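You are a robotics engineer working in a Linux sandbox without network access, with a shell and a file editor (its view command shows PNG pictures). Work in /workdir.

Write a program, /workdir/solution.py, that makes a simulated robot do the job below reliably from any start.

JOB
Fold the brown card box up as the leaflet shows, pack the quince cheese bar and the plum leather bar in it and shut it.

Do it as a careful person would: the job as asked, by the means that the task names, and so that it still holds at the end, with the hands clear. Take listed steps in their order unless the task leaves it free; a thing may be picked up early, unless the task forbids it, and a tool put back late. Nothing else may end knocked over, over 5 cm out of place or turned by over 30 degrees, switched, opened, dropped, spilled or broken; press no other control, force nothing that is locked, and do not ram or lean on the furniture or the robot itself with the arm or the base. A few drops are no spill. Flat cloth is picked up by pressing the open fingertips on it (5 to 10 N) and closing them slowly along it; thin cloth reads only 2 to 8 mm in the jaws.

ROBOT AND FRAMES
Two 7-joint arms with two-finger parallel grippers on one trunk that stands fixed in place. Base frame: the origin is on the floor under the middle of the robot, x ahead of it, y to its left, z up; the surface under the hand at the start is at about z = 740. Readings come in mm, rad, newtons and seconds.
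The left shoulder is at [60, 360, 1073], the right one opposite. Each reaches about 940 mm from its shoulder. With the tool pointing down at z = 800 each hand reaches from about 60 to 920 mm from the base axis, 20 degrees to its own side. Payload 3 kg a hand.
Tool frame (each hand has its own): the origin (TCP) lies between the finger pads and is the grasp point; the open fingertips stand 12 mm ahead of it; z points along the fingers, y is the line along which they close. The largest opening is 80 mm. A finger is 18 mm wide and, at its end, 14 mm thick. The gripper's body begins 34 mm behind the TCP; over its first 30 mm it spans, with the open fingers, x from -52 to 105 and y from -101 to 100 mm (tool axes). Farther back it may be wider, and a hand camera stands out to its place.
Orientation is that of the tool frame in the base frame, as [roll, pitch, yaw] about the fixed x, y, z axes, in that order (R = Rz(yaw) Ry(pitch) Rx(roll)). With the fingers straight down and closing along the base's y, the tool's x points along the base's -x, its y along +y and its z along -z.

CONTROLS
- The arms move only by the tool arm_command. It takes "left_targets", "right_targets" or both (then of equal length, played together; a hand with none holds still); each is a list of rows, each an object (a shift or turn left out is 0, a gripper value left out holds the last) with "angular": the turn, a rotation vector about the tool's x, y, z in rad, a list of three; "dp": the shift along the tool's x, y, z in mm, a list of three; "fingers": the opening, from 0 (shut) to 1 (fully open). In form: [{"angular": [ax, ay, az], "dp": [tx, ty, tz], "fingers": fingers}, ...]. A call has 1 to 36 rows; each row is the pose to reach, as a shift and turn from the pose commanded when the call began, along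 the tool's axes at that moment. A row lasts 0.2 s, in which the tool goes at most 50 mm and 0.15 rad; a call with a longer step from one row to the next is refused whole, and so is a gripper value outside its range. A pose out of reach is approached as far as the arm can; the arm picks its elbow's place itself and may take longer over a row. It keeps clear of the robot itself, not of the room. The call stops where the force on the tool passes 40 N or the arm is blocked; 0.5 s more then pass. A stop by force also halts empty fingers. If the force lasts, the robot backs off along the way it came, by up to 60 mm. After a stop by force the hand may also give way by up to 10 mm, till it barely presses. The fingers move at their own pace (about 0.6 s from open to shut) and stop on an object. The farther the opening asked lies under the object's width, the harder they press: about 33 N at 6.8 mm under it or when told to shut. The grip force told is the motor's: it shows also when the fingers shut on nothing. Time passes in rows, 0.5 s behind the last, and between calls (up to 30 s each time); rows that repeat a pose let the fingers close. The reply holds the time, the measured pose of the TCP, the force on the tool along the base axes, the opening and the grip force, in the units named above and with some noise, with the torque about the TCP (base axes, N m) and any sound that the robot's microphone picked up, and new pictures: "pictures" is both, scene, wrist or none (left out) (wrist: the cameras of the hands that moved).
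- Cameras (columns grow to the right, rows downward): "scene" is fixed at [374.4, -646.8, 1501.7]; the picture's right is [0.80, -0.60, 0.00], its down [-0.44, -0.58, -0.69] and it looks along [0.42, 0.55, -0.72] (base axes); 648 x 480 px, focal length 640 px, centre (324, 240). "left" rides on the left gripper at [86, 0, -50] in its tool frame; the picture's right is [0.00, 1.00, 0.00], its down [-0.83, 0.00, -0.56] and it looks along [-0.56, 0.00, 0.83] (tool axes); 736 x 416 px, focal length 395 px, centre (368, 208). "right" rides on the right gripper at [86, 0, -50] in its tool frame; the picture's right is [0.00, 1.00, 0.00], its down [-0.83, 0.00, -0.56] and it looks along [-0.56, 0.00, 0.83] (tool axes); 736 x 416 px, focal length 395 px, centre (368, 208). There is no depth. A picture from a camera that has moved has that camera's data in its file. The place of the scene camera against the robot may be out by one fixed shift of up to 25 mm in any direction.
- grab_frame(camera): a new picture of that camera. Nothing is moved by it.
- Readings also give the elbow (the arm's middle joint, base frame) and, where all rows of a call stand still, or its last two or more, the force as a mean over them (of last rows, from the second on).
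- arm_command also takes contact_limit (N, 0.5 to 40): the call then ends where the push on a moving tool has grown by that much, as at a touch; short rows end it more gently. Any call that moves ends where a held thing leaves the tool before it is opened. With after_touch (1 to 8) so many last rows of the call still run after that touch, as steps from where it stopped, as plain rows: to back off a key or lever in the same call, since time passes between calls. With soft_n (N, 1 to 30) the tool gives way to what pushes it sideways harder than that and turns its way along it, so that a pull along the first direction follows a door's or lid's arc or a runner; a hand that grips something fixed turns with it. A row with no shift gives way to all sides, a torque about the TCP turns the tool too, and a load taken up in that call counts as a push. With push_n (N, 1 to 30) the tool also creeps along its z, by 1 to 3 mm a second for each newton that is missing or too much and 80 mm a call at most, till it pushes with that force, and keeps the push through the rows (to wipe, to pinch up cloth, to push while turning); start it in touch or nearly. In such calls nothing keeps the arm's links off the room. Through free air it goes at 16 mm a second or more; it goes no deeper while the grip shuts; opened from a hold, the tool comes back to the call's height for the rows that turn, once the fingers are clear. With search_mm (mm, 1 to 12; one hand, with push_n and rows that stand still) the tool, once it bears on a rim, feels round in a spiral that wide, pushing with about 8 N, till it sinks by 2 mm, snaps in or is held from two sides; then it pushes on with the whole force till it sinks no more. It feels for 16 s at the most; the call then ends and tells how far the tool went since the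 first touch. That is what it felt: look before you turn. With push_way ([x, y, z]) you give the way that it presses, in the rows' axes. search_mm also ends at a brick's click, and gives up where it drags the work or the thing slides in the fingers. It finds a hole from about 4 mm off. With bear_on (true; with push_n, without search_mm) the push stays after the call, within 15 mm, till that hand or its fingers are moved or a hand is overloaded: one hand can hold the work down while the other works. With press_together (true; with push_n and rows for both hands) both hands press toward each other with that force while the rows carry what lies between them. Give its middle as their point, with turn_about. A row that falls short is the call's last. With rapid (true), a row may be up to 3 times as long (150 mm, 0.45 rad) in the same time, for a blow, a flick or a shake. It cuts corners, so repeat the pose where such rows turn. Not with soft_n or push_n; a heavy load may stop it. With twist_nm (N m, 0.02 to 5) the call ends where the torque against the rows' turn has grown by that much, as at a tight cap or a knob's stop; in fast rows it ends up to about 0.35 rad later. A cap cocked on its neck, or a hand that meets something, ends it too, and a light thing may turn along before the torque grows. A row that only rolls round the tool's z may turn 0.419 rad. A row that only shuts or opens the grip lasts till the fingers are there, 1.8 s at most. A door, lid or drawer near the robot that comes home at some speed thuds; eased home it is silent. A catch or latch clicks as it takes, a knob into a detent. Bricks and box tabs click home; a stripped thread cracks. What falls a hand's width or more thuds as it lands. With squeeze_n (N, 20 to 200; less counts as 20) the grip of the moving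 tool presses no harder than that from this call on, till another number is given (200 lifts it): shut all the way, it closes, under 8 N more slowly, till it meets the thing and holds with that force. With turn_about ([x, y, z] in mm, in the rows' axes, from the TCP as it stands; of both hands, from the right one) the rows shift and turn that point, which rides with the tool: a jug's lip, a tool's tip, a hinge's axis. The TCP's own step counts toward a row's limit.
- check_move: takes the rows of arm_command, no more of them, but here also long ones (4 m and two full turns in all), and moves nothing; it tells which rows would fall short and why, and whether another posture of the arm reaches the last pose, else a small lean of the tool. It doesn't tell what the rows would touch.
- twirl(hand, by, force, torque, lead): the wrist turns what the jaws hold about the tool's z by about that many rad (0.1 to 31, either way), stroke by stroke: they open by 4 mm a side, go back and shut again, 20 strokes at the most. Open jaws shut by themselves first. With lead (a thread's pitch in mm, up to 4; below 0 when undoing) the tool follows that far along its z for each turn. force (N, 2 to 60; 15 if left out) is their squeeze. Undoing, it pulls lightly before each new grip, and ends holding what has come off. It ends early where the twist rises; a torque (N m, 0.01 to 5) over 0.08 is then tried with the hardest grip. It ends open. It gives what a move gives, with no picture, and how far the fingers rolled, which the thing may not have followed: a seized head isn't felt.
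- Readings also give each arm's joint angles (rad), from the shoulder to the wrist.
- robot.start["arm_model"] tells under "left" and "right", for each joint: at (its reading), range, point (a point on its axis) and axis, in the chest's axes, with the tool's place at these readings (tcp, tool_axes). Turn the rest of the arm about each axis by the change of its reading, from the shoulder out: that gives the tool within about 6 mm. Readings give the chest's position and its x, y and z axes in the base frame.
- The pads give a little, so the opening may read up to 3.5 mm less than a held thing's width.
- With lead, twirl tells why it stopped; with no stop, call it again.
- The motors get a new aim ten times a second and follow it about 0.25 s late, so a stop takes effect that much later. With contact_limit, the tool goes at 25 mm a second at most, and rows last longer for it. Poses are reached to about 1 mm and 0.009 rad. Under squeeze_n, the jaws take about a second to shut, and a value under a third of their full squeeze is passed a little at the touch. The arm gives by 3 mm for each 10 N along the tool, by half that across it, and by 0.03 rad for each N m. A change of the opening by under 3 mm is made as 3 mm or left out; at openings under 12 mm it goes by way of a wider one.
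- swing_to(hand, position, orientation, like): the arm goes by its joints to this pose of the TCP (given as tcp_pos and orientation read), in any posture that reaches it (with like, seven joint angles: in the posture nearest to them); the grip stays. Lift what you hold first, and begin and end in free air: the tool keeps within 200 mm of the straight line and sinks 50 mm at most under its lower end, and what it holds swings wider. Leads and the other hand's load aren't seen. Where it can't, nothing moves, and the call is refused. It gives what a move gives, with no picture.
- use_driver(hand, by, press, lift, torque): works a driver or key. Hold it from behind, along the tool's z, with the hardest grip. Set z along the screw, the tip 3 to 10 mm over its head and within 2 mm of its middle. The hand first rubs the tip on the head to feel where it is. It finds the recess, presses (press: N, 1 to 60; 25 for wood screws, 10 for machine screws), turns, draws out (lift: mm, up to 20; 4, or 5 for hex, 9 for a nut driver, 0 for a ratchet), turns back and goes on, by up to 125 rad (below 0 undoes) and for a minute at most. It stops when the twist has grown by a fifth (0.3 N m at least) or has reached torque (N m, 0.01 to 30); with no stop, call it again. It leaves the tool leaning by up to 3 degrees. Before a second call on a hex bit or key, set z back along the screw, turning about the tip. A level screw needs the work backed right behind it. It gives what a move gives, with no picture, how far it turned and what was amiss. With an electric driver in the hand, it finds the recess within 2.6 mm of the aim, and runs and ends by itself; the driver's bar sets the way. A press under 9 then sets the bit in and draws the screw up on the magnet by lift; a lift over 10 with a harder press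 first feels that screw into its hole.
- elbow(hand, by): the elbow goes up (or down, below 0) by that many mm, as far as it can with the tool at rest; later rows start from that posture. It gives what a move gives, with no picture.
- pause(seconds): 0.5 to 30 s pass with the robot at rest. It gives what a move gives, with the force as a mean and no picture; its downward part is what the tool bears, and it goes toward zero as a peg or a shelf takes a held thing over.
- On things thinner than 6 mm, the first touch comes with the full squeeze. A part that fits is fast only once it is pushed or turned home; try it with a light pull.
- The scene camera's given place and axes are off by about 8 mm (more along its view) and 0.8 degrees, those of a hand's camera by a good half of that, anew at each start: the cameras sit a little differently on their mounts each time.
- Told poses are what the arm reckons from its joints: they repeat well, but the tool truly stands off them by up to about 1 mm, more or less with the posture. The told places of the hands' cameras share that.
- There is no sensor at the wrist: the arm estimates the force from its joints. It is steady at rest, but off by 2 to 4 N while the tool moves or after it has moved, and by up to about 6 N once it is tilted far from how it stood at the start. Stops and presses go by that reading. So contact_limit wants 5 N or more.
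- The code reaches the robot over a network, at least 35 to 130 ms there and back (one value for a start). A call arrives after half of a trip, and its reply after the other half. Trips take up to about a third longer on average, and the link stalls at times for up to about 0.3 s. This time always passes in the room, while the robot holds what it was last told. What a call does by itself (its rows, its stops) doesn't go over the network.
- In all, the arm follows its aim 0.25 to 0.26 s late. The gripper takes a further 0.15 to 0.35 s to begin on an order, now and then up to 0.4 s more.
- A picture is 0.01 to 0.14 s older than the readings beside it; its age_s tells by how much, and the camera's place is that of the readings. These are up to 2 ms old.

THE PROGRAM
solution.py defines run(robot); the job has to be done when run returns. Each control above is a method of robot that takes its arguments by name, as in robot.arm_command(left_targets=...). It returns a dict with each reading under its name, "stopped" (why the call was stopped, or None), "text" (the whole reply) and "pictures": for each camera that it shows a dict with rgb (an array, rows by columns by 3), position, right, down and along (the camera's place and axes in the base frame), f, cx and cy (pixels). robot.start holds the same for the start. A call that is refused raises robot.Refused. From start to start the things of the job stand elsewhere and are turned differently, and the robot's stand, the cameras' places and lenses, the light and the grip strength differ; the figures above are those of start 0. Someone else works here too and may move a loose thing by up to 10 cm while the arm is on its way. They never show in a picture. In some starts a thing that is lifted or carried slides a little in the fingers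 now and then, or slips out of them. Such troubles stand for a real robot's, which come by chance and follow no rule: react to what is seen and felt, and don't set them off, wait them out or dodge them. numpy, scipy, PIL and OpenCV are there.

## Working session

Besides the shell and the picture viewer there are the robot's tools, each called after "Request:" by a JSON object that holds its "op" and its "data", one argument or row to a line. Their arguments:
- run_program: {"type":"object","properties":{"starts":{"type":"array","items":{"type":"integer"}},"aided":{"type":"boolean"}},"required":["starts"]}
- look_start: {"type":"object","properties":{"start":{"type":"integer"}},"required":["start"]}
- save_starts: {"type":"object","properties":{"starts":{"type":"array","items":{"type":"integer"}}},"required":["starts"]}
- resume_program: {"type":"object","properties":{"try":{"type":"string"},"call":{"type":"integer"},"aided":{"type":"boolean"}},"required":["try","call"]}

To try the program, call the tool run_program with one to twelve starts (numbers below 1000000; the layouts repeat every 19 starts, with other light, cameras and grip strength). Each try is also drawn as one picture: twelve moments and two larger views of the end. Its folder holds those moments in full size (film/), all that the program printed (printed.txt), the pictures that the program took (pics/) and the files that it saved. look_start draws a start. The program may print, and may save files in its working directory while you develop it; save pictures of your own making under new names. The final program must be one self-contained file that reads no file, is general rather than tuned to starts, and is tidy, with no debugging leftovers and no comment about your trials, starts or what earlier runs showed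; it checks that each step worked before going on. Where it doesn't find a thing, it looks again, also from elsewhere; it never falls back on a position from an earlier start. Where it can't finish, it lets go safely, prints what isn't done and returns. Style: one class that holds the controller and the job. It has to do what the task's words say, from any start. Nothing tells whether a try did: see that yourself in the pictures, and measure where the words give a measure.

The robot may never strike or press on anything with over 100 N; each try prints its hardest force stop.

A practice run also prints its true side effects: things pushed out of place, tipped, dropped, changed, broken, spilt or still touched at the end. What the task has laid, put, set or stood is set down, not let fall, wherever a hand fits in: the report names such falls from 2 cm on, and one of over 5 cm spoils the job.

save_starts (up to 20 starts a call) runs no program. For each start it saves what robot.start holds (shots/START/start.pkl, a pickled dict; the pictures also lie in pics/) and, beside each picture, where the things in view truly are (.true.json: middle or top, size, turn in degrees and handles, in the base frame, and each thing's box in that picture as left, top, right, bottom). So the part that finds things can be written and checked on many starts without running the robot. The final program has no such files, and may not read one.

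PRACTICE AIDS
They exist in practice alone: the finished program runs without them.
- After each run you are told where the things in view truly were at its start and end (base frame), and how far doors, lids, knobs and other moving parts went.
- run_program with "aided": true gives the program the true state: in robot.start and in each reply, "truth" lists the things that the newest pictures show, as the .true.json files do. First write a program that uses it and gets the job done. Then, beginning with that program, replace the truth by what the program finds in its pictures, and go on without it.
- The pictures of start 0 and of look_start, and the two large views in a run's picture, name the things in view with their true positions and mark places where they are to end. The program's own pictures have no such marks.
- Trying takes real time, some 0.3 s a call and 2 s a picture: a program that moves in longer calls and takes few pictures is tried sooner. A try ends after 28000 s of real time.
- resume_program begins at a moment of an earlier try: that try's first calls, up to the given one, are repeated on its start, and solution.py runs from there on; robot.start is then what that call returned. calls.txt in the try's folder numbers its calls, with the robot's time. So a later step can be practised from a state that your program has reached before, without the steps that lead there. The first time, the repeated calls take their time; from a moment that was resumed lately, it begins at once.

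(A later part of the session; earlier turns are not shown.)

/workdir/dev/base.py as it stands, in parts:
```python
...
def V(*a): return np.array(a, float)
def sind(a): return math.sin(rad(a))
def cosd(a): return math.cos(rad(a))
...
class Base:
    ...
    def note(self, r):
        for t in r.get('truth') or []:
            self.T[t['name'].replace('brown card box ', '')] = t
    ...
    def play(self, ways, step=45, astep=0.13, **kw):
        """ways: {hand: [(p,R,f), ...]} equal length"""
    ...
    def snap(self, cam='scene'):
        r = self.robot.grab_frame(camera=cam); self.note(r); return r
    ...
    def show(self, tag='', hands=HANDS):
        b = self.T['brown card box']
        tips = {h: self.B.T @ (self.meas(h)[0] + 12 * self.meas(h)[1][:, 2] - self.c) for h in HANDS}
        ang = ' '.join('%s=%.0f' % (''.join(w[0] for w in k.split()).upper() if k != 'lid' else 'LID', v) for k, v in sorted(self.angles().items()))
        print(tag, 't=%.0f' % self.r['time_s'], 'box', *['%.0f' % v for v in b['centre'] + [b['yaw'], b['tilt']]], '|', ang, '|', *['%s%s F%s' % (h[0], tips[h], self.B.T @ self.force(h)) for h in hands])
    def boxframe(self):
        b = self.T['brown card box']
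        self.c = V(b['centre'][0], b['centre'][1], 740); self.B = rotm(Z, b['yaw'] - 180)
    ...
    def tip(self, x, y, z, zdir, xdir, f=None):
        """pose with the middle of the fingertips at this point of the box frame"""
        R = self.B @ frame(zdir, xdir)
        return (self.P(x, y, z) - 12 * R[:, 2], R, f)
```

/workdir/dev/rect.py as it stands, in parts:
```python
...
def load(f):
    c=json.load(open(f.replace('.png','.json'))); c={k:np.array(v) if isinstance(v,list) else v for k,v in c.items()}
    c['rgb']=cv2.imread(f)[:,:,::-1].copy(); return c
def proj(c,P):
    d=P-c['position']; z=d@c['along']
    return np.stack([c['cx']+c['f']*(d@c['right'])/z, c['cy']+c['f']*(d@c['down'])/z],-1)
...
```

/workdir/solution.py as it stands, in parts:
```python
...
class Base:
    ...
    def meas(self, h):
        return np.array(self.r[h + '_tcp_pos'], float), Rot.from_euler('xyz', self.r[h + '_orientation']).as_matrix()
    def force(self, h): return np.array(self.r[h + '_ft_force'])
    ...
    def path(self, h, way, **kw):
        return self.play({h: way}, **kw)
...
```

Request:
{"op": "run_program", "data": {
  "starts": [5],
  "aided": true
}}

```text
start 5: the program ran to its end; ended at 21 s after 15 calls; force stops 0; side effects: sk box is still touched; picture: runs/006_start5/film.png
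truly, at the start (base frame, mm): brown card box middle [702.0, -107.0, 741.0], turned 175.0 degrees; quince cheese bar middle [687.0, 233.0, 750.0], turned 85.0 degrees; brown card box inside top [702.0, -109.0, 743.0], turned 175.0 degrees; plum leather bar middle [808.0, 105.0, 750.0], turned -5.0 degrees; brown card box right back ear middle [577.0, -207.0, 741.0], turned to 0.0 degrees (shut 90.0, open 0.0); brown card box right lid wing middle [578.0, -317.0, 741.0], turned to 0.0 degrees (shut 90.0, open 0.0); brown card box right side middle [586.0, -97.0, 741.0], turned to 0.0 degrees (shut 90.0, open 0.0); brown card box inner wall middle [716.0, 58.0, 741.0], turned to 0.0 degrees (shut 90.0, open 0.0); brown card box right front ear middle [596.0, 15.0, 741.0], turned to -0.0 degrees (shut 90.0, open 0.0); brown card box wall top middle [713.0, 31.0, 741.0], turned to -0.0 degrees (shut 90.0, open 0.0); brown card box back wall middle [692.0, -217.0, 741.0], turned to -0.0 degrees (shut 90.0, open 0.0); brown card box front wall middle [711.0, 3.0, 741.0], turned to -0.0 degrees (shut 90.0, open 0.0); brown card box lid middle [683.0, -322.0, 741.0], turned to 0.0 degrees (shut 90.0, open 0.0); brown card box lid flap middle [675.0, -423.0, 741.0], turned to 0.0 degrees (shut 90.0, open 0.0); brown card box left front ear middle [826.0, -5.0, 741.0], turned to -0.0 degrees (shut 90.0, open 0.0)
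truly, at the end (base frame, mm): brown card box middle [658.0, -97.0, 741.0], turned 178.0 degrees; quince cheese bar middle [687.0, 233.0, 750.0], turned 85.0 degrees; brown card box inside top [658.0, -98.0, 743.0], turned 178.0 degrees; plum leather bar middle [808.0, 106.0, 750.0], turned -6.0 degrees; brown card box left side middle [773.0, -101.0, 742.0], turned to 0.0 degrees (shut 90.0, open 0.0); brown card box front wall middle [662.0, 14.0, 742.0], turned to 0.0 degrees (shut 90.0, open 0.0); brown card box back wall middle [654.0, -207.0, 741.0], turned to 0.0 degrees (shut 90.0, open 0.0); brown card box left front ear middle [777.0, 11.0, 742.0], turned to 0.0 degrees (shut 90.0, open 0.0); brown card box left back ear middle [769.0, -211.0, 742.0], turned to 0.1 degrees (shut 90.0, open 0.0); brown card box wall top middle [663.0, 41.0, 742.0], turned to -0.0 degrees (shut 90.0, open 0.0); brown card box right side middle [542.0, -92.0, 742.0], turned to 0.0 degrees (shut 90.0, open 0.0); brown card box inner wall middle [664.0, 68.0, 742.0], turned to -0.0 degrees (shut 90.0, open 0.0); brown card box right back ear middle [538.0, -202.0, 742.0], turned to 0.1 degrees (shut 90.0, open 0.0); brown card box right front ear middle [547.0, 20.0, 742.0], turned to 0.0 degrees (shut 90.0, open 0.0); brown card box lid middle [650.0, -313.0, 741.0], turned to -0.0 degrees (shut 90.0, open 0.0); brown card box left lid wing middle [755.0, -320.0, 742.0], turned to 0.0 degrees (shut 90.0, open 0.0)
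truly, parts that move: brown card box right back ear turns from 90 (shut) to 0 (open) degrees: 0 at the start, 0 to 0.1 on the way, 0.1 at the end; brown card box right lid wing turns from 90 (shut) to 0 (open) degrees: 0 at the start, 0 to 0 on the way, 0 at the end; brown card box right side turns from 90 (shut) to 0 (open) degrees: 0 at the start, 0 to 0 on the way, 0 at the end; brown card box inner wall turns from 90 (shut) to 0 (open) degrees: 0 at the start, 0 to 0 on the way, -0 at the end; brown card box right front ear turns from 90 (shut) to 0 (open) degrees: -0 at the start, -0 to -0 on the way, 0 at the end; brown card box wall top turns from 90 (shut) to 0 (open) degrees: -0 at the start, -0 to -0 on the way, -0 at the end; brown card box back wall turns from 90 (shut) to 0 (open) degrees: -0 at the start, -0 to -0 on the way, 0 at the end; brown card box front wall turns from 90 (shut) to 0 (open) degrees: -0 at the start, -0 to -0 on the way, 0 at the end
 175 0 |  | l[-39.7  -0.4   2.7] F[-0.2  0.3  5.4] r[-231.9 -244.6  198.7] F[1.8 1.8 1.4]
dragged t=6 box 658 -96 741 178 0 |  | l[-125.8   12.2    2.7] F[ 4.3 -0.8  5.7] r[-231.8 -244.7  198.6] F[1.8 1.7 1.4]
   !! ['right hand out of reach, approached as far as the arm can: row 6 (row 6: the arm would meet the other arm; short by 39.0 mm and 0.0 rad)']
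down t=13 box 658 -97 741 178 0 |  | l[34.8 -1.1  5.4] F[-4.2 -0.3 16.1] r[-162.8  -38.3  158. ] F[ 1.5 -0.4 -0.7]
   !! ['right hand out of reach, approached as far as the arm can: row 2 (row 2: the arm would meet the other arm; short by 7.0 mm and 0.0 rad)']
z0 t=14 box 658 -97 741 178 0 |  | r[-162.5  -37.3  154. ] F[ 0.7 -0.5  0. ]
   !! ['right hand out of reach, approached as far as the arm can: row 1 (row 1: the arm would meet the other arm; short by 4.0 mm and 0.0 rad)']
rx -147 t=15 box 658 -97 741 178 0 |  | r[-162.4  -37.4  154. ] F[ 0.8 -0.6 -0.1]
   !! ['right hand out of reach, approached as far as the arm can: row 1 (row 1: the arm would meet the other arm; short by 4.0 mm and 0.0 rad)']
rx -145 t=16 box 658 -97 741 178 0 |  | r[-162.5  -37.4  154. ] F[ 0.7 -0.6  0. ]
   !! ['right hand out of reach, approached as far as the arm can: row 1 (row 1: the arm would meet the other arm; short by 6.0 mm and 0.0 rad)']
a 4 t=16 box 658 -97 741 178 0 |  | r[-162.4  -37.4  154. ] F[ 0.8 -0.5  0. ]
   !! ['right hand out of reach, approached as far as the arm can: row 1 (row 1: the arm would meet the other arm; short by 6.0 mm and 0.0 rad)']
a 10 t=17 box 658 -97 741 178 0 |  | r[-162.4  -37.4  154. ] F[ 0.6 -0.5  0. ]
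   !! ['right hand out of reach, approached as far as the arm can: row 1 (row 1: the arm would meet the other arm; short by 6.0 mm and 0.0 rad)']
a 20 t=18 box 658 -97 741 178 0 |  | r[-162.4  -37.4  154. ] F[ 0.8 -0.6  0. ]
   !! ['right hand out of reach, approached as far as the arm can: row 1 (row 1: the arm would meet the other arm; short by 6.0 mm and 0.0 rad)']
a 45 t=19 box 658 -97 741 178 0 |  | r[-162.4  -37.4  154. ] F[ 0.7 -0.5  0. ]
   !! ['right hand out of reach, approached as far as the arm can: row 1 (row 1: the arm would meet the other arm; short by 6.0 mm and 0.0 rad)']
a 70 t=20 box 658 -97 741 178 0 |  | r[-162.4  -37.4  154. ] F[ 0.7 -0.4  0. ]
   !! ['right hand out of reach, approached as far as the arm can: row 1 (row 1: the arm would meet the other arm; short by 6.0 mm and 0.0 rad)']
a 90 t=20 box 658 -97 741 178 0 |  | r[-162.4  -37.4  154. ] F[ 0.7 -0.5  0. ]
```

```bash
cd /workdir; pip list 2>/dev/null | head -30; which gcc g++ cc; cat > dev/kin.py <<'EOF'
import pickle, numpy as np, math
from scipy.spatial.transform import Rotation as Rot
S=pickle.load(open('/workdir/shots/0/start.pkl','rb'))
def rodr(a,t):
    K=np.array([[0,-a[2],a[1]],[a[2],0,-a[0]],[-a[1],a[0],0]]); return np.eye(3)+math.sin(t)*K+(1-math.cos(t))*K@K
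class Arm:
    def __init__(s,h):
        m=S['arm_model'][h]; s.h=h
        s.at=np.array(m['at']); s.rng=np.array(m['range']); o=np.array([0,0,1073.])
        s.pt=np.array(m['point'])+o; s.ax=np.array(m['axis']); s.ax/=np.linalg.norm(s.ax,axis=1)[:,None]
        s.tcp=np.array(m['tcp'])+o; s.R0=Rot.from_matrix(np.array(m['tool_axes']).T).as_matrix()
    def fk(s,q):
        R=np.eye(3); t=np.zeros(3); P=[];A=[]
        for i in range(7):
            p=R@s.pt[i]+t; a=R@s.ax[i]; P.append(p);A.append(a)
            Q=rodr(a,q[i]-s.at[i]); R=Q@R; t=Q@(t-p)+p
        return R@s.tcp+t, R@s.R0, np.array(P), np.array(A)
    def ik(s,p,R,q,it=30):
        q=np.array(q,float)
        for k in range(it):
            pp,RR,P,A=s.fk(q)
            e=np.r_[(p-pp)/300,Rot.from_matrix(R@RR.T).as_rotvec()]
            if np.linalg.norm(e)<3e-4: break
            J=np.vstack([np.cross(A,pp-P).T/300,A.T])
            w=np.ones(7)
            for _ in range(3):
                Jw=J*w
                dq=w*(Jw.T@np.linalg.solve(Jw@Jw.T+1e-3*np.eye(6),e))
                lo=s.rng[:,0].copy(); lo[3]=0.5
                bad=((q+dq<lo)|(q+dq>s.rng[:,1]))&(w>0)
                if not bad.any(): break
                w[bad]=0
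            q=np.clip(q+dq*min(1,0.3/max(1e-9,abs(dq).max())),lo,s.rng[:,1])
        pp,RR,_,_=s.fk(q)
        return q,np.linalg.norm(p-pp),np.linalg.norm(Rot.from_matrix(R@RR.T).as_rotvec())
    def spheres(s,q,opening=0):
        p,R,P,A=s.fk(q); out=[]
        def cap(a,b,r,n,name):
            for t in np.linspace(0,1,n): out.append((*(a+(b-a)*t),r,name))
        cap(P[1],P[2],62,5,0); cap(P[3]-A[3]*55,P[3]+A[3]*55,58,3,1)
        u=A[4]*np.sign(A[4]@(P[4]-P[3])); f0=P[4]-384*u
        cap(f0,f0+u*140,58,3,2)
        side=A[5]*(1 if s.h=='right' else 1)
        cap(f0+u*170+side*55,P[4]+side*75,38,5,3)
        cap(P[4]-side*5,P[4]+side*50,50,2,4)
        z=R[:,2]; top=p-207*z
        cap(top-z*35,top+z*70,47,4,5); cap(P[4],top,48,3,4)
        T=lambda *v:p+R@np.array(v,float)
        cap(T(0,-75,-60),T(0,75,-60),27,7,6); cap(T(0,-72,-85),T(0,72,-85),30,6,6)
        cap(T(86,0,-52),T(92,0,-56),18,2,7); cap(T(30,0,-90),T(86,0,-55),8,5,7)
        cap(T(-40,0,-70),T(-40,0,-110),12,3,7)
        for sg in (-1,1): cap(T(0,sg*(opening/2+7),3),T(0,sg*(opening/2+14),-30),10,4,8)
        return np.array(out)
ARM={h:Arm(h) for h in ('left','right')}
NAMES=['upper','elbow','fore','fore2','wrist','link7','hand','cam','finger']
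def gap(ql,qr,ol=0,orr=0):
    a=ARM['left'].spheres(ql,ol); b=ARM['right'].spheres(qr,orr)
    d=np.linalg.norm(a[:,None,:3]-b[None,:,:3],axis=2)-a[:,None,3]-b[None,:,3]
    i,j=np.unravel_index(d.argmin(),d.shape); return d[i,j],NAMES[int(a[i,4])],NAMES[int(b[j,4])]
class Fake:
    """kinematic stand-in for the robot"""
    class Refused(Exception): pass
    def __init__(s,start=0,box=None):
        import json
        s.start=pickle.load(open(f'/workdir/shots/{start}/start.pkl','rb'))
        s.q={h:np.array(s.start[h+'_joint angles']) for h in ARM}; s.o={h:80. for h in ARM}
        s.pose={h:(np.array(s.start[h+'_tcp_pos']),Rot.from_euler('xyz',s.start[h+'_orientation']).as_matrix()) for h in ARM}
        T={}
        for c in ['scene','left','right']:
            for t in json.load(open(f'/workdir/shots/{start}/pics/000_{c}.true.json'))['things']: T[t['name']]=t
        if box: T['brown card box'].update(centre=[box[0],box[1],741],yaw=180+box[2])
        s.truth=list(T.values()); s.start['truth']=s.truth; s.t=0; s.n=0; s.verbose=True
    def reply(s,text=''):
        r=dict(s.start); r.update(text=text,stopped=None,time_s=s.t)
        for h in ARM:
            r[h+'_tcp_pos']=s.pose[h][0].tolist(); r[h+'_orientation']=Rot.from_matrix(s.pose[h][1]).as_euler('xyz').tolist(); r[h+'_joint angles']=s.q[h].tolist(); r[h+'_opening']=s.o[h]
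        return r
    def arm_command(s,left_targets=None,right_targets=None,**kw):
        rows={h:t for h,t in (('left',left_targets),('right',right_targets)) if t}
        p0=dict(s.pose); n=len(next(iter(rows.values()))); worst=(1e9,); err={h:(0,0) for h in rows}; low={h:(1e9,) for h in rows}; s.n+=1
        assert n<=36
        for i in range(n):
            for h,t in rows.items():
                w=t[i]; p=p0[h][0]+p0[h][1]@np.array(w.get('dp',[0,0,0])); R=p0[h][1]@Rot.from_rotvec(w.get('angular',[0,0,0])).as_matrix()
                if 'fingers' in w: s.o[h]=80*w['fingers']
                s.q[h],e,ea=ARM[h].ik(p,R,s.q[h]); s.pose[h]=(p,R); err[h]=max(err[h],(e,ea))
                sp=ARM[h].spheres(s.q[h],s.o[h]); sp=sp[(sp[:,4]<8)&(sp[:,0]+sp[:,3]>505)]
                if len(sp): k=(sp[:,2]-sp[:,3]).argmin(); low[h]=min(low[h],(sp[k,2]-sp[k,3]-740,NAMES[int(sp[k,4])]))
            worst=min(worst,gap(s.q['left'],s.q['right'],s.o['left'],s.o['right'])+(i,))
        s.t+=0.2*n+0.6
        msg=''
        if worst[0]<35: msg+=' GAP %.0f %s-%s row %d'%worst
        for h in rows:
            if err[h][0]>1.5 or err[h][1]>0.01: msg+=' %s SHORT %.0f %.2f'%(h,*err[h])
            if low[h][0]<8: msg+=' %s LOW %.0f %s'%(h,*low[h])
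            m=np.minimum(s.q[h]-ARM[h].rng[:,0],ARM[h].rng[:,1]-s.q[h]); m[3]=min(m[3],s.q[h][3]-0.5)
            if m.min()<0.15: msg+=' %s LIMIT j%d %s'%(h,m.argmin()+1,np.round(s.q[h],2).tolist())
        if msg and s.verbose: print('   [fake call %d]'%s.n,msg)
        return s.reply()
    def swing_to(s,hand,position,orientation,like=None):
        R=Rot.from_euler('xyz',orientation).as_matrix(); p=np.array(position)
        s.q[hand],e,ea=ARM[hand].ik(p,R,like if like is not None else s.q[hand],200); s.pose[hand]=(p,R); s.t+=3
        if e>1: print('   swing SHORT',e)
        return s.reply()
    def pause(s,seconds): s.t+=seconds; return s.reply()
    def grab_frame(s,camera): return s.reply()
EOF
cat > dev/dry.py <<'EOF'
import sys; sys.path.insert(0,'/workdir/dev')
from kin import *
ns={}; exec(compile(open('/workdir/solution.py').read(),'solution.py','exec'),ns)
box=[float(v) for v in sys.argv[2:5]] or None
f=Fake(int(sys.argv[1]),box); ns['run'](f); print('time',f.t,'calls',f.n)
EOF
python3 dev/dry.py 5 | cut -c1-150 | head -20; head -1 runs/006_start5/printed.txt
```

```text
/workdir True
press t=4 box 702 -107 741 175 0 |  | l[-40.    0.    0.5] F[0. 0. 0.] r[-231.6 -244.1  198. ] F[0. 0. 0.]
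dragged t=6 box 702 -107 741 175 0 |  | l[-126.4   12.5    0.5] F[0. 0. 0.] r[-231.6 -244.1  198. ] F[0. 0. 0.]
   [fake call 6]  left LIMIT j4 [0.45, 1.49, 0.34, 0.53, -0.07, 1.02, -1.27]
down t=14 box 702 -107 741 175 0 |  | l[35. -0. -2.] F[0. 0. 0.] r[-155.    0.   15.] F[0. 0. 0.]
z0 t=15 box 702 -107 741 175 0 |  | r[-155.     0.     1.2] F[0. 0. 0.]
rx -147 t=17 box 702 -107 741 175 0 |  | r[-147.     0.     1.2] F[0. 0. 0.]
   [fake call 9]  GAP 34 hand-cam row 0
rx -145 t=18 box 702 -107 741 175 0 |  | r[-145.5    0.     1.2] F[0. 0. 0.]
   [fake call 10]  GAP 34 hand-cam row 0
a 4 t=19 box 702 -107 741 175 0 |  | r[-144.9    0.     4.3] F[0. 0. 0.]
   [fake call 11]  GAP 33 hand-cam row 0
a 10 t=20 box 702 -107 741 175 0 |  | r[-143.6    0.     8.8] F[0. 0. 0.]
   [fake call 12]  GAP 31 hand-cam row 1
a 20 t=21 box 702 -107 741 175 0 |  | r[-140.5    0.    15.6] F[0. 0. 0.]
   [fake call 13]  GAP 24 hand-cam row 2
a 45 t=22 box 702 -107 741 175 0 |  | r[-128.6    0.    28.2] F[0. 0. 0.]
   [fake call 14]  GAP 15 hand-cam row 2
a 70 t=24 box 702 -107 741 175 0 |  | r[-113.7    0.    33.6] F[0. 0. 0.]
   [fake call 15]  GAP 8 hand-cam row 1
/workdir/runs/006_start5 Truewhich: no gcc in (/usr/local/sbin:/usr/local/bin:/usr/sbin:/usr/bin:/sbin:/bin)
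which: no g++ in (/usr/local/sbin:/usr/local/bin:/usr/sbin:/usr/bin:/sbin:/bin)
which: no cc in (/usr/local/sbin:/usr/local/bin:/usr/sbin:/usr/bin:/sbin:/bin)
```

```bash
cd /workdir; cat > dev/e1.py <<'EOF'
def run(robot):
    b = Base(robot); b.boxframe()
    R_ = ['right']; L_ = ['left']
    zl, xl = V(0., -0.35, -1), V(0, 1, 0)
    zr, xr = V(0., 0., -1), V(-1, 0, 0)
    yy = -68
    b.play({'left': [b.tip(20, 70, 150, zl, xl, 1), b.tip(20, 70, 14, zl, xl, 1)], 'right': [b.tip(-200, -100, 150, zr, xr, 0), b.tip(-200, -100, 15, zr, xr, 0)]})
    b.path('left', [b.tip(20, 70, -1.5, zl, xl)]*2, step=6); b.show('press', L_)
    b.path('left', [b.tip(-15, 70, -1.5, zl, xl)], step=10); b.show('dragged', L_)
    b.boxframe()
    z0 = 1.2
    b.path('right', [b.tip(-155, yy, 6, zr, xr, 0), b.tip(-155, yy, z0, zr, xr, 0), b.tip(-147, yy, z0, zr, xr, 0)], step=10); b.show('z0')
    for x in (-145.5,):
        b.path('right', [b.tip(x, yy, z0, zr, xr, 0)] * 2, step=4); b.show('rx %d' % x, R_)
    for a in (4, 10, 20, 45, 70, 90):
        r = 45 - a * 0.15
        b.path('right', [b.tip(-91.5 - r * cosd(a) - 9-1.5*sind(a), yy, z0 + r * sind(a), zr, xr, 0)] * 2, step=6); b.show('a %d' % a, R_)
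        if a > 15 and abs(b.T['right side']['now']) < 5 and 'Fake' not in str(robot): return
    b.snap('scene'); b.show('pic')
    b.path('right', [b.tip(-150, yy, 32, zr, xr, 0)], step=15); b.show('rel', R_)
    b.r = robot.pause(seconds=3); b.note(b.r); b.show('3s', R_)
    for x in (-90, -80):
        b.path('right', [b.tip(x, yy, 28, zr, xr, 0)] * 2, step=15); b.show('push %d' % x, R_)
        b.path('right', [b.tip(-140, yy, 28, zr, xr, 0)], step=20); b.show('rel', R_)
    b.r = robot.pause(seconds=8); b.note(b.r); b.show('8s', R_)
    b.snap('scene'); b.show('pic')
EOF
cat dev/base.py dev/e1.py > solution.py; python3 dev/dry.py 5 | grep -E 'fake|time'
```

```text
time 35.8 calls 16
```

Request:
{"op": "run_program", "data": {
  "starts": [5],
  "aided": true
}}

```text
start 5: the program ran to its end; ended at 13 s after 8 calls; force stops 0; side effects: sk box is still touched; picture: runs/007_start5/film.png
truly, at the start (base frame, mm): brown card box middle [702.0, -107.0, 741.0], turned 175.0 degrees; quince cheese bar middle [687.0, 233.0, 750.0], turned 85.0 degrees; brown card box inside top [702.0, -109.0, 743.0], turned 175.0 degrees; plum leather bar middle [808.0, 105.0, 750.0], turned -5.0 degrees; brown card box right back ear middle [577.0, -207.0, 741.0], turned to 0.0 degrees (shut 90.0, open 0.0); brown card box right lid wing middle [578.0, -317.0, 741.0], turned to 0.0 degrees (shut 90.0, open 0.0); brown card box right side middle [586.0, -97.0, 741.0], turned to 0.0 degrees (shut 90.0, open 0.0); brown card box inner wall middle [716.0, 58.0, 741.0], turned to 0.0 degrees (shut 90.0, open 0.0); brown card box right front ear middle [596.0, 15.0, 741.0], turned to -0.0 degrees (shut 90.0, open 0.0); brown card box wall top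 middle [713.0, 31.0, 741.0], turned to -0.0 degrees (shut 90.0, open 0.0); brown card box back wall middle [692.0, -217.0, 741.0], turned to -0.0 degrees (shut 90.0, open 0.0); brown card box front wall middle [711.0, 3.0, 741.0], turned to -0.0 degrees (shut 90.0, open 0.0); brown card box lid middle [683.0, -322.0, 741.0], turned to 0.0 degrees (shut 90.0, open 0.0); brown card box lid flap middle [675.0, -423.0, 741.0], turned to 0.0 degrees (shut 90.0, open 0.0); brown card box left front ear middle [826.0, -5.0, 741.0], turned to -0.0 degrees (shut 90.0, open 0.0)
truly, at the end (base frame, mm): brown card box middle [681.0, -103.0, 742.0], turned 179.0 degrees; quince cheese bar middle [687.0, 233.0, 750.0], turned 85.0 degrees; brown card box inside top [681.0, -105.0, 743.0], turned 179.0 degrees; plum leather bar middle [808.0, 105.0, 750.0], turned -5.0 degrees; brown card box front wall middle [683.0, 7.0, 742.0], turned to 0.0 degrees (shut 90.0, open 0.0); brown card box right back ear middle [563.0, -211.0, 742.0], turned to 0.0 degrees (shut 90.0, open 0.0); brown card box wall top middle [683.0, 35.0, 742.0], turned to -0.0 degrees (shut 90.0, open 0.0); brown card box right side middle [565.0, -101.0, 742.0], turned to 1.4 degrees (shut 90.0, open 0.0); brown card box inner wall middle [684.0, 62.0, 742.0], turned to -0.0 degrees (shut 90.0, open 0.0); brown card box left front ear middle [798.0, 7.0, 742.0], turned to 0.0 degrees (shut 90.0, open 0.0); brown card box left side middle [796.0, -106.0, 742.0], turned to 0.0 degrees (shut 90.0, open 0.0); brown card box right front ear middle [567.0, 11.0, 742.0], turned to 0.0 degrees (shut 90.0, open 0.0); brown card box back wall middle [678.0, -214.0, 742.0], turned to -0.0 degrees (shut 90.0, open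 0.0); brown card box right lid wing middle [570.0, -321.0, 742.0], turned to 0.0 degrees (shut 90.0, open 0.0); brown card box lid middle [676.0, -320.0, 741.0], turned to 0.0 degrees (shut 90.0, open 0.0); brown card box left back ear middle [794.0, -216.0, 742.0], turned to 0.0 degrees (shut 90.0, open 0.0)
truly, parts that move: brown card box right back ear turns from 90 (shut) to 0 (open) degrees: 0 at the start, 0 to 0 on the way, 0 at the end; brown card box right lid wing turns from 90 (shut) to 0 (open) degrees: 0 at the start, 0 to 0 on the way, 0 at the end; brown card box right side turns from 90 (shut) to 0 (open) degrees: 0 at the start, 0 to 1.6 on the way, 1.4 at the end; brown card box inner wall turns from 90 (shut) to 0 (open) degrees: 0 at the start, 0 to 0 on the way, -0 at the end; brown card box right front ear turns from 90 (shut) to 0 (open) degrees: -0 at the start, -0 to -0 on the way, 0 at the end; brown card box wall top turns from 90 (shut) to 0 (open) degrees: -0 at the start, -0 to -0 on the way, -0 at the end; brown card box back wall turns from 90 (shut) to 0 (open) degrees: -0 at the start, -0 to -0 on the way, -0 at the end; brown card box front wall turns from 90 (shut) to 0 (open) degrees: -0 at the start, -0 to -0 on the way, 0 at the end
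press t=6 box 703 -107 741 175 0 |  | l[20.6 69.7  5.5] F[-1.9  0.3 12.8]
dragged t=7 box 680 -104 741 178 0 |  | l[-11.1  70.4   5.6] F[ 5.5  0.9 13.3]
z0 t=9 box 680 -104 742 178 0 |  | l[14.5 68.7  5.5] F[ 4.8  1.2 14.2] r[-148.2  -68.9    1.5] F[-1.   0.6  0.7]
rx -145 t=10 box 680 -104 741 178 0 |  | r[-147.6  -69.     1.2] F[-4.7  0.1  1.7]
a 4 t=11 box 681 -103 741 179 0 | RS=2 | r[-146.7  -68.5    4. ] F[-4.2 -0.   0.3]
a 10 t=12 box 681 -103 742 179 0 | RS=1 | r[-144.3  -68.5    8.8] F[ 0.  -0.5 -0.8]
a 20 t=13 box 681 -103 742 179 0 | RS=1 | r[-140.9  -68.7   15.4] F[-0.   0.6 -1.6]
```

```bash
cd /workdir; cat runs/007_start5/calls.txt; cat > dev/e1.py <<'EOF'
def run(robot):
    b = Base(robot); b.snap('scene'); b.boxframe()
    R_ = ['right']; L_ = ['left']
    zr, xr = V(0.05, 0., -1), V(0, -1, 0)
    yy = -68
    def pad(x, z, zr=zr):
        p, R, f = b.tip(x, yy, z, zr, xr, 1)
        u = R[:, 1] * np.sign(R[:, 1] @ b.B[:, 0])
        return p + 40 * u, R, 1
    z0 = 1.6
    b.path('right', [pad(-150, 25), pad(-146, 6)]); 
    b.path('right', [pad(-146, z0), pad(-140, z0), pad(-140, z0)], step=10); b.show('z0')
    for x in (-138.5, -137):
        b.path('right', [pad(x, z0)] * 2, step=4); b.show('rx %d' % x, R_)
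    a0 = 0
    for a in (3, 8, 20, 35, 50, 70, 90):
        way = []
        for t in np.linspace(a0, a, 4)[1:]:
            r = 45 - max(0, t - 35) * 0.2
            way.append(pad(-91.5 - r * cosd(t) - 1.5*sind(t), z0 + r * sind(t)))
        a0 = a
        b.path('right', way, step=6); b.show('a %d' % a, R_)
        if a > 15 and abs(b.T['right side']['now']) < 5 and 'Fake' not in str(robot): return
    b.snap('scene'); b.show('pic')
    b.path('right', [pad(-130, 30)], step=15); b.show('rel', R_)
    b.r = robot.pause(seconds=3); b.note(b.r); b.show('3s', R_)
    for x in (-82, -72):
        b.path('right', [pad(x, 28)] * 2, step=15); b.show('push %d' % x, R_)
        b.path('right', [pad(-125, 28)], step=20); b.show('rel', R_)
    b.r = robot.pause(seconds=8); b.note(b.r); b.show('8s', R_)
    b.snap('scene'); b.show('pic')
EOF
cat dev/base.py dev/e1.py > solution.py; python3 dev/dry.py 5 | grep -E 'fake|time'
```

```text
1 4.1 s arm_command
2 5.5 s arm_command
3 6.9 s arm_command
4 8.7 s arm_command
5 9.7 s arm_command
6 10.7 s arm_command
7 11.6 s arm_command
8 12.8 s arm_command
time 32.599999999999994 calls 16
```

Request:
{"op": "resume_program", "data": {
  "try": "007_start5",
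  "call": 3,
  "aided": true
}}

```text
start 5: the program ran to its end; ended at 17 s after 8 calls; force stops 0; side effects: sk box is still touched; picture: runs/008_start5/film.png
truly, at the start (base frame, mm): brown card box middle [702.0, -107.0, 741.0], turned 175.0 degrees; quince cheese bar middle [687.0, 233.0, 750.0], turned 85.0 degrees; brown card box inside top [702.0, -109.0, 743.0], turned 175.0 degrees; plum leather bar middle [808.0, 105.0, 750.0], turned -5.0 degrees; brown card box right back ear middle [577.0, -207.0, 741.0], turned to 0.0 degrees (shut 90.0, open 0.0); brown card box right lid wing middle [578.0, -317.0, 741.0], turned to 0.0 degrees (shut 90.0, open 0.0); brown card box right side middle [586.0, -97.0, 741.0], turned to 0.0 degrees (shut 90.0, open 0.0); brown card box inner wall middle [716.0, 58.0, 741.0], turned to 0.0 degrees (shut 90.0, open 0.0); brown card box right front ear middle [596.0, 15.0, 741.0], turned to -0.0 degrees (shut 90.0, open 0.0); brown card box wall top middle [713.0, 31.0, 741.0], turned to -0.0 degrees (shut 90.0, open 0.0); brown card box back wall middle [692.0, -217.0, 741.0], turned to -0.0 degrees (shut 90.0, open 0.0); brown card box front wall middle [711.0, 3.0, 741.0], turned to -0.0 degrees (shut 90.0, open 0.0); brown card box lid middle [683.0, -322.0, 741.0], turned to 0.0 degrees (shut 90.0, open 0.0); brown card box lid flap middle [675.0, -423.0, 741.0], turned to 0.0 degrees (shut 90.0, open 0.0); brown card box left front ear middle [826.0, -5.0, 741.0], turned to -0.0 degrees (shut 90.0, open 0.0)
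truly, at the end (base frame, mm): brown card box middle [680.0, -104.0, 742.0], turned 179.0 degrees; quince cheese bar middle [687.0, 233.0, 750.0], turned 85.0 degrees; plum leather bar middle [808.0, 105.0, 750.0], turned -5.0 degrees; brown card box front wall middle [683.0, 7.0, 742.0], turned to 0.0 degrees (shut 90.0, open 0.0); brown card box right back ear middle [562.0, -211.0, 742.0], turned to 0.0 degrees (shut 90.0, open 0.0); brown card box wall top middle [683.0, 35.0, 742.0], turned to -0.0 degrees (shut 90.0, open 0.0); brown card box right side middle [564.0, -101.0, 742.0], turned to 1.4 degrees (shut 90.0, open 0.0); brown card box inner wall middle [684.0, 61.0, 742.0], turned to -0.0 degrees (shut 90.0, open 0.0); brown card box left front ear middle [798.0, 6.0, 742.0], turned to 0.0 degrees (shut 90.0, open 0.0); brown card box back wall middle [677.0, -214.0, 742.0], turned to -0.0 degrees (shut 90.0, open 0.0); brown card box left side middle [796.0, -106.0, 742.0], turned to 0.0 degrees (shut 90.0, open 0.0); brown card box right front ear middle [567.0, 12.0, 742.0], turned to 0.0 degrees (shut 90.0, open 0.0); brown card box right lid wing middle [569.0, -320.0, 742.0], turned to 0.0 degrees (shut 90.0, open 0.0); brown card box lid middle [675.0, -320.0, 741.0], turned to 0.0 degrees (shut 90.0, open 0.0); brown card box left back ear middle [793.0, -217.0, 742.0], turned to 0.0 degrees (shut 90.0, open 0.0); brown card box left lid wing middle [780.0, -325.0, 742.0], turned to 0.0 degrees (shut 90.0, open 0.0)
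truly, parts that move: brown card box right back ear turns from 90 (shut) to 0 (open) degrees: 0 at the start, 0 to 0 on the way, 0 at the end; brown card box right lid wing turns from 90 (shut) to 0 (open) degrees: 0 at the start, 0 to 0 on the way, 0 at the end; brown card box right side turns from 90 (shut) to 0 (open) degrees: 0 at the start, 0 to 1.4 on the way, 1.4 at the end; brown card box inner wall turns from 90 (shut) to 0 (open) degrees: 0 at the start, 0 to 0 on the way, -0 at the end; brown card box right front ear turns from 90 (shut) to 0 (open) degrees: -0 at the start, -0 to -0 on the way, 0 at the end; brown card box wall top turns from 90 (shut) to 0 (open) degrees: -0 at the start, -0 to -0 on the way, -0 at the end; brown card box back wall turns from 90 (shut) to 0 (open) degrees: -0 at the start, -0 to -0 on the way, -0 at the end; brown card box front wall turns from 90 (shut) to 0 (open) degrees: -0 at the start, -0 to -0 on the way, 0 at the end
z0 t=12 box 679 -104 741 178 0 |  | l[14.3 68.9  5.6] F[ 3.8  1.  14.1] r[-100.5  -67.8    4.1] F[ 0.6 -0.8 -1. ]
rx -138 t=13 box 679 -104 742 178 0 |  | r[-99.5 -67.6   4.4] F[-1.7 -0.1 -0.9]
rx -137 t=14 box 680 -104 741 179 0 |  | r[-98.5 -67.9   4.2] F[-3.1 -0.7 -0.5]
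a 3 t=15 box 680 -104 742 179 0 | RS=1 | r[-98.5 -68.    5.2] F[-3.  -0.9 -1.8]
a 8 t=16 box 680 -104 742 179 0 | RS=1 | r[-96.6 -67.3  10.1] F[ 0.5 -0.8 -0.4]
a 20 t=17 box 680 -104 742 179 0 | RS=1 | r[-95.1 -67.8  19.9] F[ 1.3  0.5 -0.1]
```

```bash
cd /workdir; sed -i "s/'%s=%.0f' % (''/'%s=%.1f' % (''/" dev/base.py; cat > dev/e1.py <<'EOF'
def run(robot):
    b = Base(robot); b.snap('scene'); b.boxframe()
    R_ = ['right']; L_ = ['left']
    fake = 'Fake' in str(robot)
    zr, xr = V(0.05, 0., -1), V(0, -1, 0)
    yy = -62
    def pad(x, z, zr=zr):
        p, R, f = b.tip(x, yy, z, zr, xr, 1)
        u = R[:, 1] * np.sign(R[:, 1] @ b.B[:, 0])
        return p + 40 * u, R, 1
    z0 = 0.8
    p, R = b.cmd['left']
    b.play({'left': [(p - V(0,0,8), R)] * 2, 'right': [pad(-150, 25), pad(-146, 6)]}); 
    b.path('right', [pad(-146, z0), pad(-140, z0), pad(-140, z0)], step=10); b.show('z0')
    for x in (-137, -134.5):
        b.path('right', [pad(x, z0)] * 2, step=4); b.show('rx %d' % x, R_)
    a0 = 0
    for a in (1.5, 3, 5, 8, 20, 35, 50, 70, 90):
        way = []
        for t in np.linspace(a0, a, 3)[1:]:
            r = 43 - max(0, t - 35) * 0.2
            way.append(pad(-91.5 - r * cosd(t) - 1.5*sind(t), z0 + r * sind(t)))
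        a0 = a
        b.path('right', way, step=6); b.show('a %d' % a, R_)
        if a > 7 and abs(b.T['right side']['now']) < 3 and not fake: break
    else:
        b.snap('scene'); b.show('pic')
        b.path('right', [pad(-130, 30)], step=15); b.show('rel', R_)
        b.r = robot.pause(seconds=3); b.note(b.r); b.show('3s', R_)
        for x in (-82, -72):
            b.path('right', [pad(x, 28)] * 2, step=15); b.show('push %d' % x, R_)
            b.path('right', [pad(-125, 28)], step=20); b.show('rel', R_)
        b.r = robot.pause(seconds=8); b.note(b.r); b.show('8s', R_)
        b.snap('scene'); b.show('pic')
        if not fake: return
    b.path('right', [pad(-150, 40), b.tip(-300, -100, 60, V(1, 0.3, -0.6), V(0, 0, 1), 0)])
    p, R = b.cmd['left']
    b.path('left', [(p + V(-105, 0, 0), R)], step=12); b.show('dragged', L_)
    b.boxframe()
    b.path('right', [b.tip(-200, -62, -20, V(1, 0.2, 0), V(0, 0, 1), 0), b.tip(-128, -62, -20, V(1, 0.2, 0), V(0, 0, 1), 0)]); b.show('under')
    for z in (-9, -7, -5, -3, 0, 5, 10, 20):
        b.path('right', [b.tip(-128, -62, z, V(1, 0.2, 0), V(0, 0, 1), 0)] * 2); b.show('z %d' % z, R_)
    b.path('right', [b.tip(-128, -62, -15, V(1, 0.2, 0), V(0, 0, 1), 0)] * 2, step=10); b.show('rel', R_)
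    b.snap('scene')
EOF
cat dev/base.py dev/e1.py > solution.py; python3 dev/dry.py 5 680 -104 -2| grep -E 'fake|time'
```

```text
   [fake call 19]  right LIMIT j4 [1.27, 0.22, -0.56, 2.96, -2.73, 1.0, 0.12]
   [fake call 21]  right LOW -47 hand
   [fake call 22]  right LOW -36 hand
   [fake call 23]  right LOW -34 hand
   [fake call 24]  right LOW -32 hand
   [fake call 25]  right LOW -30 hand
   [fake call 26]  right LOW -27 hand
   [fake call 27]  right LOW -22 hand
   [fake call 28]  right LOW -17 hand
   [fake call 29]  right LOW -7 hand
   [fake call 30]  right LOW -42 hand
time 52.0 calls 30
solution.py:63: UserWarning: Gimbal lock detected. Setting third angle to zero since it is not possible to uniquely determine all angles.
  self.r = self.robot.arm_command(**args, **kw); self.note(self.r)
solution.py:77: UserWarning: Gimbal lock detected. Setting third angle to zero since it is not possible to uniquely determine all angles.
  r = self.robot.grab_frame(camera=cam); self.note(r); return r
```

Request:
{"op": "resume_program", "data": {
  "try": "007_start5",
  "call": 3,
  "aided": true
}}

```text
start 5: the program ran to its end; ended at 41 s after 23 calls; force stops 0; side effects: sk box is still touched; picture: runs/009_start5/film.png
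truly, at the start (base frame, mm): brown card box middle [702.0, -107.0, 741.0], turned 175.0 degrees; quince cheese bar middle [687.0, 233.0, 750.0], turned 85.0 degrees; brown card box inside top [702.0, -109.0, 743.0], turned 175.0 degrees; plum leather bar middle [808.0, 105.0, 750.0], turned -5.0 degrees; brown card box right back ear middle [577.0, -207.0, 741.0], turned to 0.0 degrees (shut 90.0, open 0.0); brown card box right lid wing middle [578.0, -317.0, 741.0], turned to 0.0 degrees (shut 90.0, open 0.0); brown card box right side middle [586.0, -97.0, 741.0], turned to 0.0 degrees (shut 90.0, open 0.0); brown card box inner wall middle [716.0, 58.0, 741.0], turned to 0.0 degrees (shut 90.0, open 0.0); brown card box right front ear middle [596.0, 15.0, 741.0], turned to -0.0 degrees (shut 90.0, open 0.0); brown card box wall top middle [713.0, 31.0, 741.0], turned to -0.0 degrees (shut 90.0, open 0.0); brown card box back wall middle [692.0, -217.0, 741.0], turned to -0.0 degrees (shut 90.0, open 0.0); brown card box front wall middle [711.0, 3.0, 741.0], turned to -0.0 degrees (shut 90.0, open 0.0); brown card box lid middle [683.0, -322.0, 741.0], turned to 0.0 degrees (shut 90.0, open 0.0); brown card box lid flap middle [675.0, -423.0, 741.0], turned to 0.0 degrees (shut 90.0, open 0.0); brown card box left front ear middle [826.0, -5.0, 741.0], turned to -0.0 degrees (shut 90.0, open 0.0)
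truly, at the end (base frame, mm): brown card box middle [606.0, -99.0, 741.0], turned -173.0 degrees; quince cheese bar middle [687.0, 233.0, 750.0], turned 85.0 degrees; brown card box inside top [606.0, -100.0, 743.0], turned -173.0 degrees; plum leather bar middle [808.0, 105.0, 750.0], turned -5.0 degrees; brown card box front wall middle [593.0, 11.0, 742.0], turned to 1.1 degrees (shut 90.0, open 0.0); brown card box right back ear middle [504.0, -221.0, 744.0], turned to 0.6 degrees (shut 90.0, open 0.0); brown card box right side middle [491.0, -112.0, 743.0], turned to 4.5 degrees (shut 90.0, open 0.0); brown card box wall top middle [590.0, 39.0, 742.0], turned to -0.0 degrees (shut 90.0, open 0.0); brown card box inner wall middle [586.0, 65.0, 743.0], turned to -0.0 degrees (shut 90.0, open 0.0); brown card box right front ear middle [478.0, 0.0, 743.0], turned to 0.0 degrees (shut 90.0, open 0.0); brown card box left front ear middle [707.0, 27.0, 742.0], turned to 1.3 degrees (shut 90.0, open 0.0); brown card box left side middle [720.0, -85.0, 742.0], turned to 0.3 degrees (shut 90.0, open 0.0); brown card box back wall middle [618.0, -209.0, 741.0], turned to -0.0 degrees (shut 90.0, open 0.0); brown card box right lid wing middle [526.0, -329.0, 742.0], turned to 0.0 degrees (shut 90.0, open 0.0); brown card box lid middle [631.0, -313.0, 741.0], turned to 0.0 degrees (shut 90.0, open 0.0); brown card box left back ear middle [733.0, -195.0, 742.0], turned to 0.0 degrees (shut 90.0, open 0.0)
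truly, parts that move: brown card box right back ear turns from 90 (shut) to 0 (open) degrees: 0 at the start, 0 to 0.6 on the way, 0.6 at the end; brown card box right lid wing turns from 90 (shut) to 0 (open) degrees: 0 at the start, 0 to 0 on the way, 0 at the end; brown card box right side turns from 90 (shut) to 0 (open) degrees: 0 at the start, 0 to 17.8 on the way, 4.5 at the end; brown card box inner wall turns from 90 (shut) to 0 (open) degrees: 0 at the start, 0 to 0 on the way, -0 at the end; brown card box right front ear turns from 90 (shut) to 0 (open) degrees: -0 at the start, -0 to 0.1 on the way, 0 at the end; brown card box wall top turns from 90 (shut) to 0 (open) degrees: -0 at the start, -0 to -0 on the way, -0 at the end; brown card box back wall turns from 90 (shut) to 0 (open) degrees: -0 at the start, -1.6 to -0 on the way, -0 at the end; brown card box front wall turns from 90 (shut) to 0 (open) degrees: -0 at the start, -0 to 5.8 on the way, 1.1 at the end
z0 t=12 box 680 -104 741 178 0 |  | l[14.8 68.8  5.4] F[-1.1  2.9 27.3] r[-100.8  -61.4    3.9] F[ 0.2 -0.5 -0.7]
rx -137 t=13 box 680 -104 741 178 0 |  | r[-98.9 -61.2   3.2] F[-4.3 -0.3 -0.7]
rx -134 t=14 box 681 -104 741 179 0 |  | r[-97.1 -62.1   2.9] F[-6.6 -1.2  0.1]
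a 1 t=15 box 681 -104 742 179 0 |  | r[-97.1 -62.2   3. ] F[-6.5 -1.5 -1.2]
a 3 t=16 box 681 -104 742 179 0 | RS=1.4 | r[-96.8 -62.1   4.2] F[-6.5 -1.4 -1.2]
a 5 t=16 box 681 -104 742 179 0 | RS=3.0 | r[-96.9 -62.2   5.7] F[-6.  -1.2 -2. ]
a 8 t=18 box 681 -104 742 179 0 | RS=5.3 | r[-96.7 -62.4   7.9] F[-5.4 -0.7 -2.9]
a 20 t=18 box 681 -104 741 179 0 |  | r[-93.  -61.4  18.3] F[ 1.2  1.1 -1. ]
dragged t=26 box 603 -101 741 -176 0 |  | l[-85.7  65.6   5.2] F[ 8.8  0.  26. ]
   !! ["right hand out of reach, approached as far as the arm can: row 3 (row 3: the arm would meet the robot's body; short by 9.0 mm and 0.052 rad)"]
under t=30 box 602 -101 741 -176 0 |  | l[-2.6 65.9  5.2] F[ 8.   0.2 26.6] r[-215.   -69.4   19.9] F[-3.1  2.4  0.6]
   !! ["right hand out of reach, approached as far as the arm can: row 2 (row 2: the arm would meet the robot's body; short by 14.0 mm and 0.035 rad)"]
z -9 t=31 box 602 -101 741 -176 0 |  | r[-171.   -64.9    5.2] F[-3.7  1.7  0.3]
z -7 t=33 box 607 -98 742 -173 0 | RBE=0.6 RS=2.8 | r[-128.4  -61.1   -6.6] F[-4.2  1.1 -3. ]
z -5 t=34 box 606 -98 742 -173 0 | RBE=0.6 RS=5.2 | r[-128.   -61.3   -5. ] F[-3.8  2.  -3.8]
z -3 t=35 box 606 -98 742 -173 0 | RBE=0.6 RS=7.0 | r[-128.3  -61.5   -3. ] F[-3.8  1.9 -4.3]
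z 0 t=36 box 606 -98 743 -173 1 | BW=-1.1 FW=0.8 LFE=0.7 RBE=0.6 RS=8.7 | r[-127.8  -61.9   -0.5] F[-4.3  2.5 -5.4]
z 5 t=37 box 606 -98 745 -173 2 | BW=-1.5 FW=2.0 LFE=1.9 LID=-0.6 RBE=0.6 RS=10.7 | r[-128.7  -61.8    4.3] F[-4.4  2.  -6.5]
z 10 t=38 box 606 -98 747 -173 4 | BW=-1.5 FW=3.6 LFE=3.4 LID=-0.6 RBE=0.6 RS=12.5 | r[-128.3  -61.6    9.6] F[-5.6  2.1 -7.7]
z 20 t=39 box 606 -98 750 -173 6 | BW=-1.6 FW=5.8 LFE=5.4 LID=-0.6 RBE=0.6 RS=17.8 | r[-129.2  -61.6   19.4] F[-5.6  1.5 -8.6]
rel t=41 box 606 -99 741 -173 0 | FW=1.1 LFE=1.3 RBE=0.6 RS=4.5 | r[-127.8  -62.1  -14.5] F[-3.2  1.3 -1. ]
```

```bash
cd /workdir; head -12 $(ls -d runs/* | tail -1)/printed.txt
```

```text
z0 t=12 box 680 -104 741 178 0 |  | l[14.8 68.8  5.4] F[-1.1  2.9 27.3] r[-100.8  -61.4    3.9] F[ 0.2 -0.5 -0.7]
rx -137 t=13 box 680 -104 741 178 0 |  | r[-98.9 -61.2   3.2] F[-4.3 -0.3 -0.7]
rx -134 t=14 box 681 -104 741 179 0 |  | r[-97.1 -62.1   2.9] F[-6.6 -1.2  0.1]
a 1 t=15 box 681 -104 742 179 0 |  | r[-97.1 -62.2   3. ] F[-6.5 -1.5 -1.2]
a 3 t=16 box 681 -104 742 179 0 | RS=1.4 | r[-96.8 -62.1   4.2] F[-6.5 -1.4 -1.2]
a 5 t=16 box 681 -104 742 179 0 | RS=3.0 | r[-96.9 -62.2   5.7] F[-6.  -1.2 -2. ]
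a 8 t=18 box 681 -104 742 179 0 | RS=5.3 | r[-96.7 -62.4   7.9] F[-5.4 -0.7 -2.9]
a 20 t=18 box 681 -104 741 179 0 |  | r[-93.  -61.4  18.3] F[ 1.2  1.1 -1. ]
dragged t=26 box 603 -101 741 -176 0 |  | l[-85.7  65.6   5.2] F[ 8.8  0.  26. ]
   !! ["right hand out of reach, approached as far as the arm can: row 3 (row 3: the arm would meet the robot's body; short by 9.0 mm and 0.052 rad)"]
under t=30 box 602 -101 741 -176 0 |  | l[-2.6 65.9  5.2] F[ 8.   0.2 26.6] r[-215.   -69.4   19.9] F[-3.1  2.4  0.6]
   !! ["right hand out of reach, approached as far as the arm can: row 2 (row 2: the arm would meet the robot's body; short by 14.0 mm and 0.035 rad)"]
```

```bash
cd /workdir; cat > /tmp/f.py <<'EOF'
import sys; sys.path.insert(0,'dev')
from rect import *
out=[]
for n,ax in (('015',0),('018',0),('020',1)):
    c=load(f'runs/003_start8/pics/{n}_right.png')
    us=np.arange(-120,120,0.4); zs=np.arange(1090,935,-0.4)
    Zg,U=np.meshgrid(zs,us,indexing='ij')
    P=np.stack([550+U,U*0+121,Zg],-1)
    uv=proj(c,P).astype(np.float32)-0.5
    im=cv2.remap(c['rgb'],uv[...,0],uv[...,1],cv2.INTER_CUBIC)
    for u in range(-120,120,10): cv2.line(im,(int((u+120)/0.4),380),(int((u+120)/0.4),374 if u%50 else 360),(255,255,0))
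    for z in range(940,1090,10): cv2.line(im,(0,int((1090-z)/0.4)),(20 if z==960 else 6,int((1090-z)/0.4)),(255,255,0))
    out.append(im)
cv2.imwrite('pics/a.png',np.hstack(out)[:,:,::-1])
EOF
python3 /tmp/f.py
```

```text
(no output)
```

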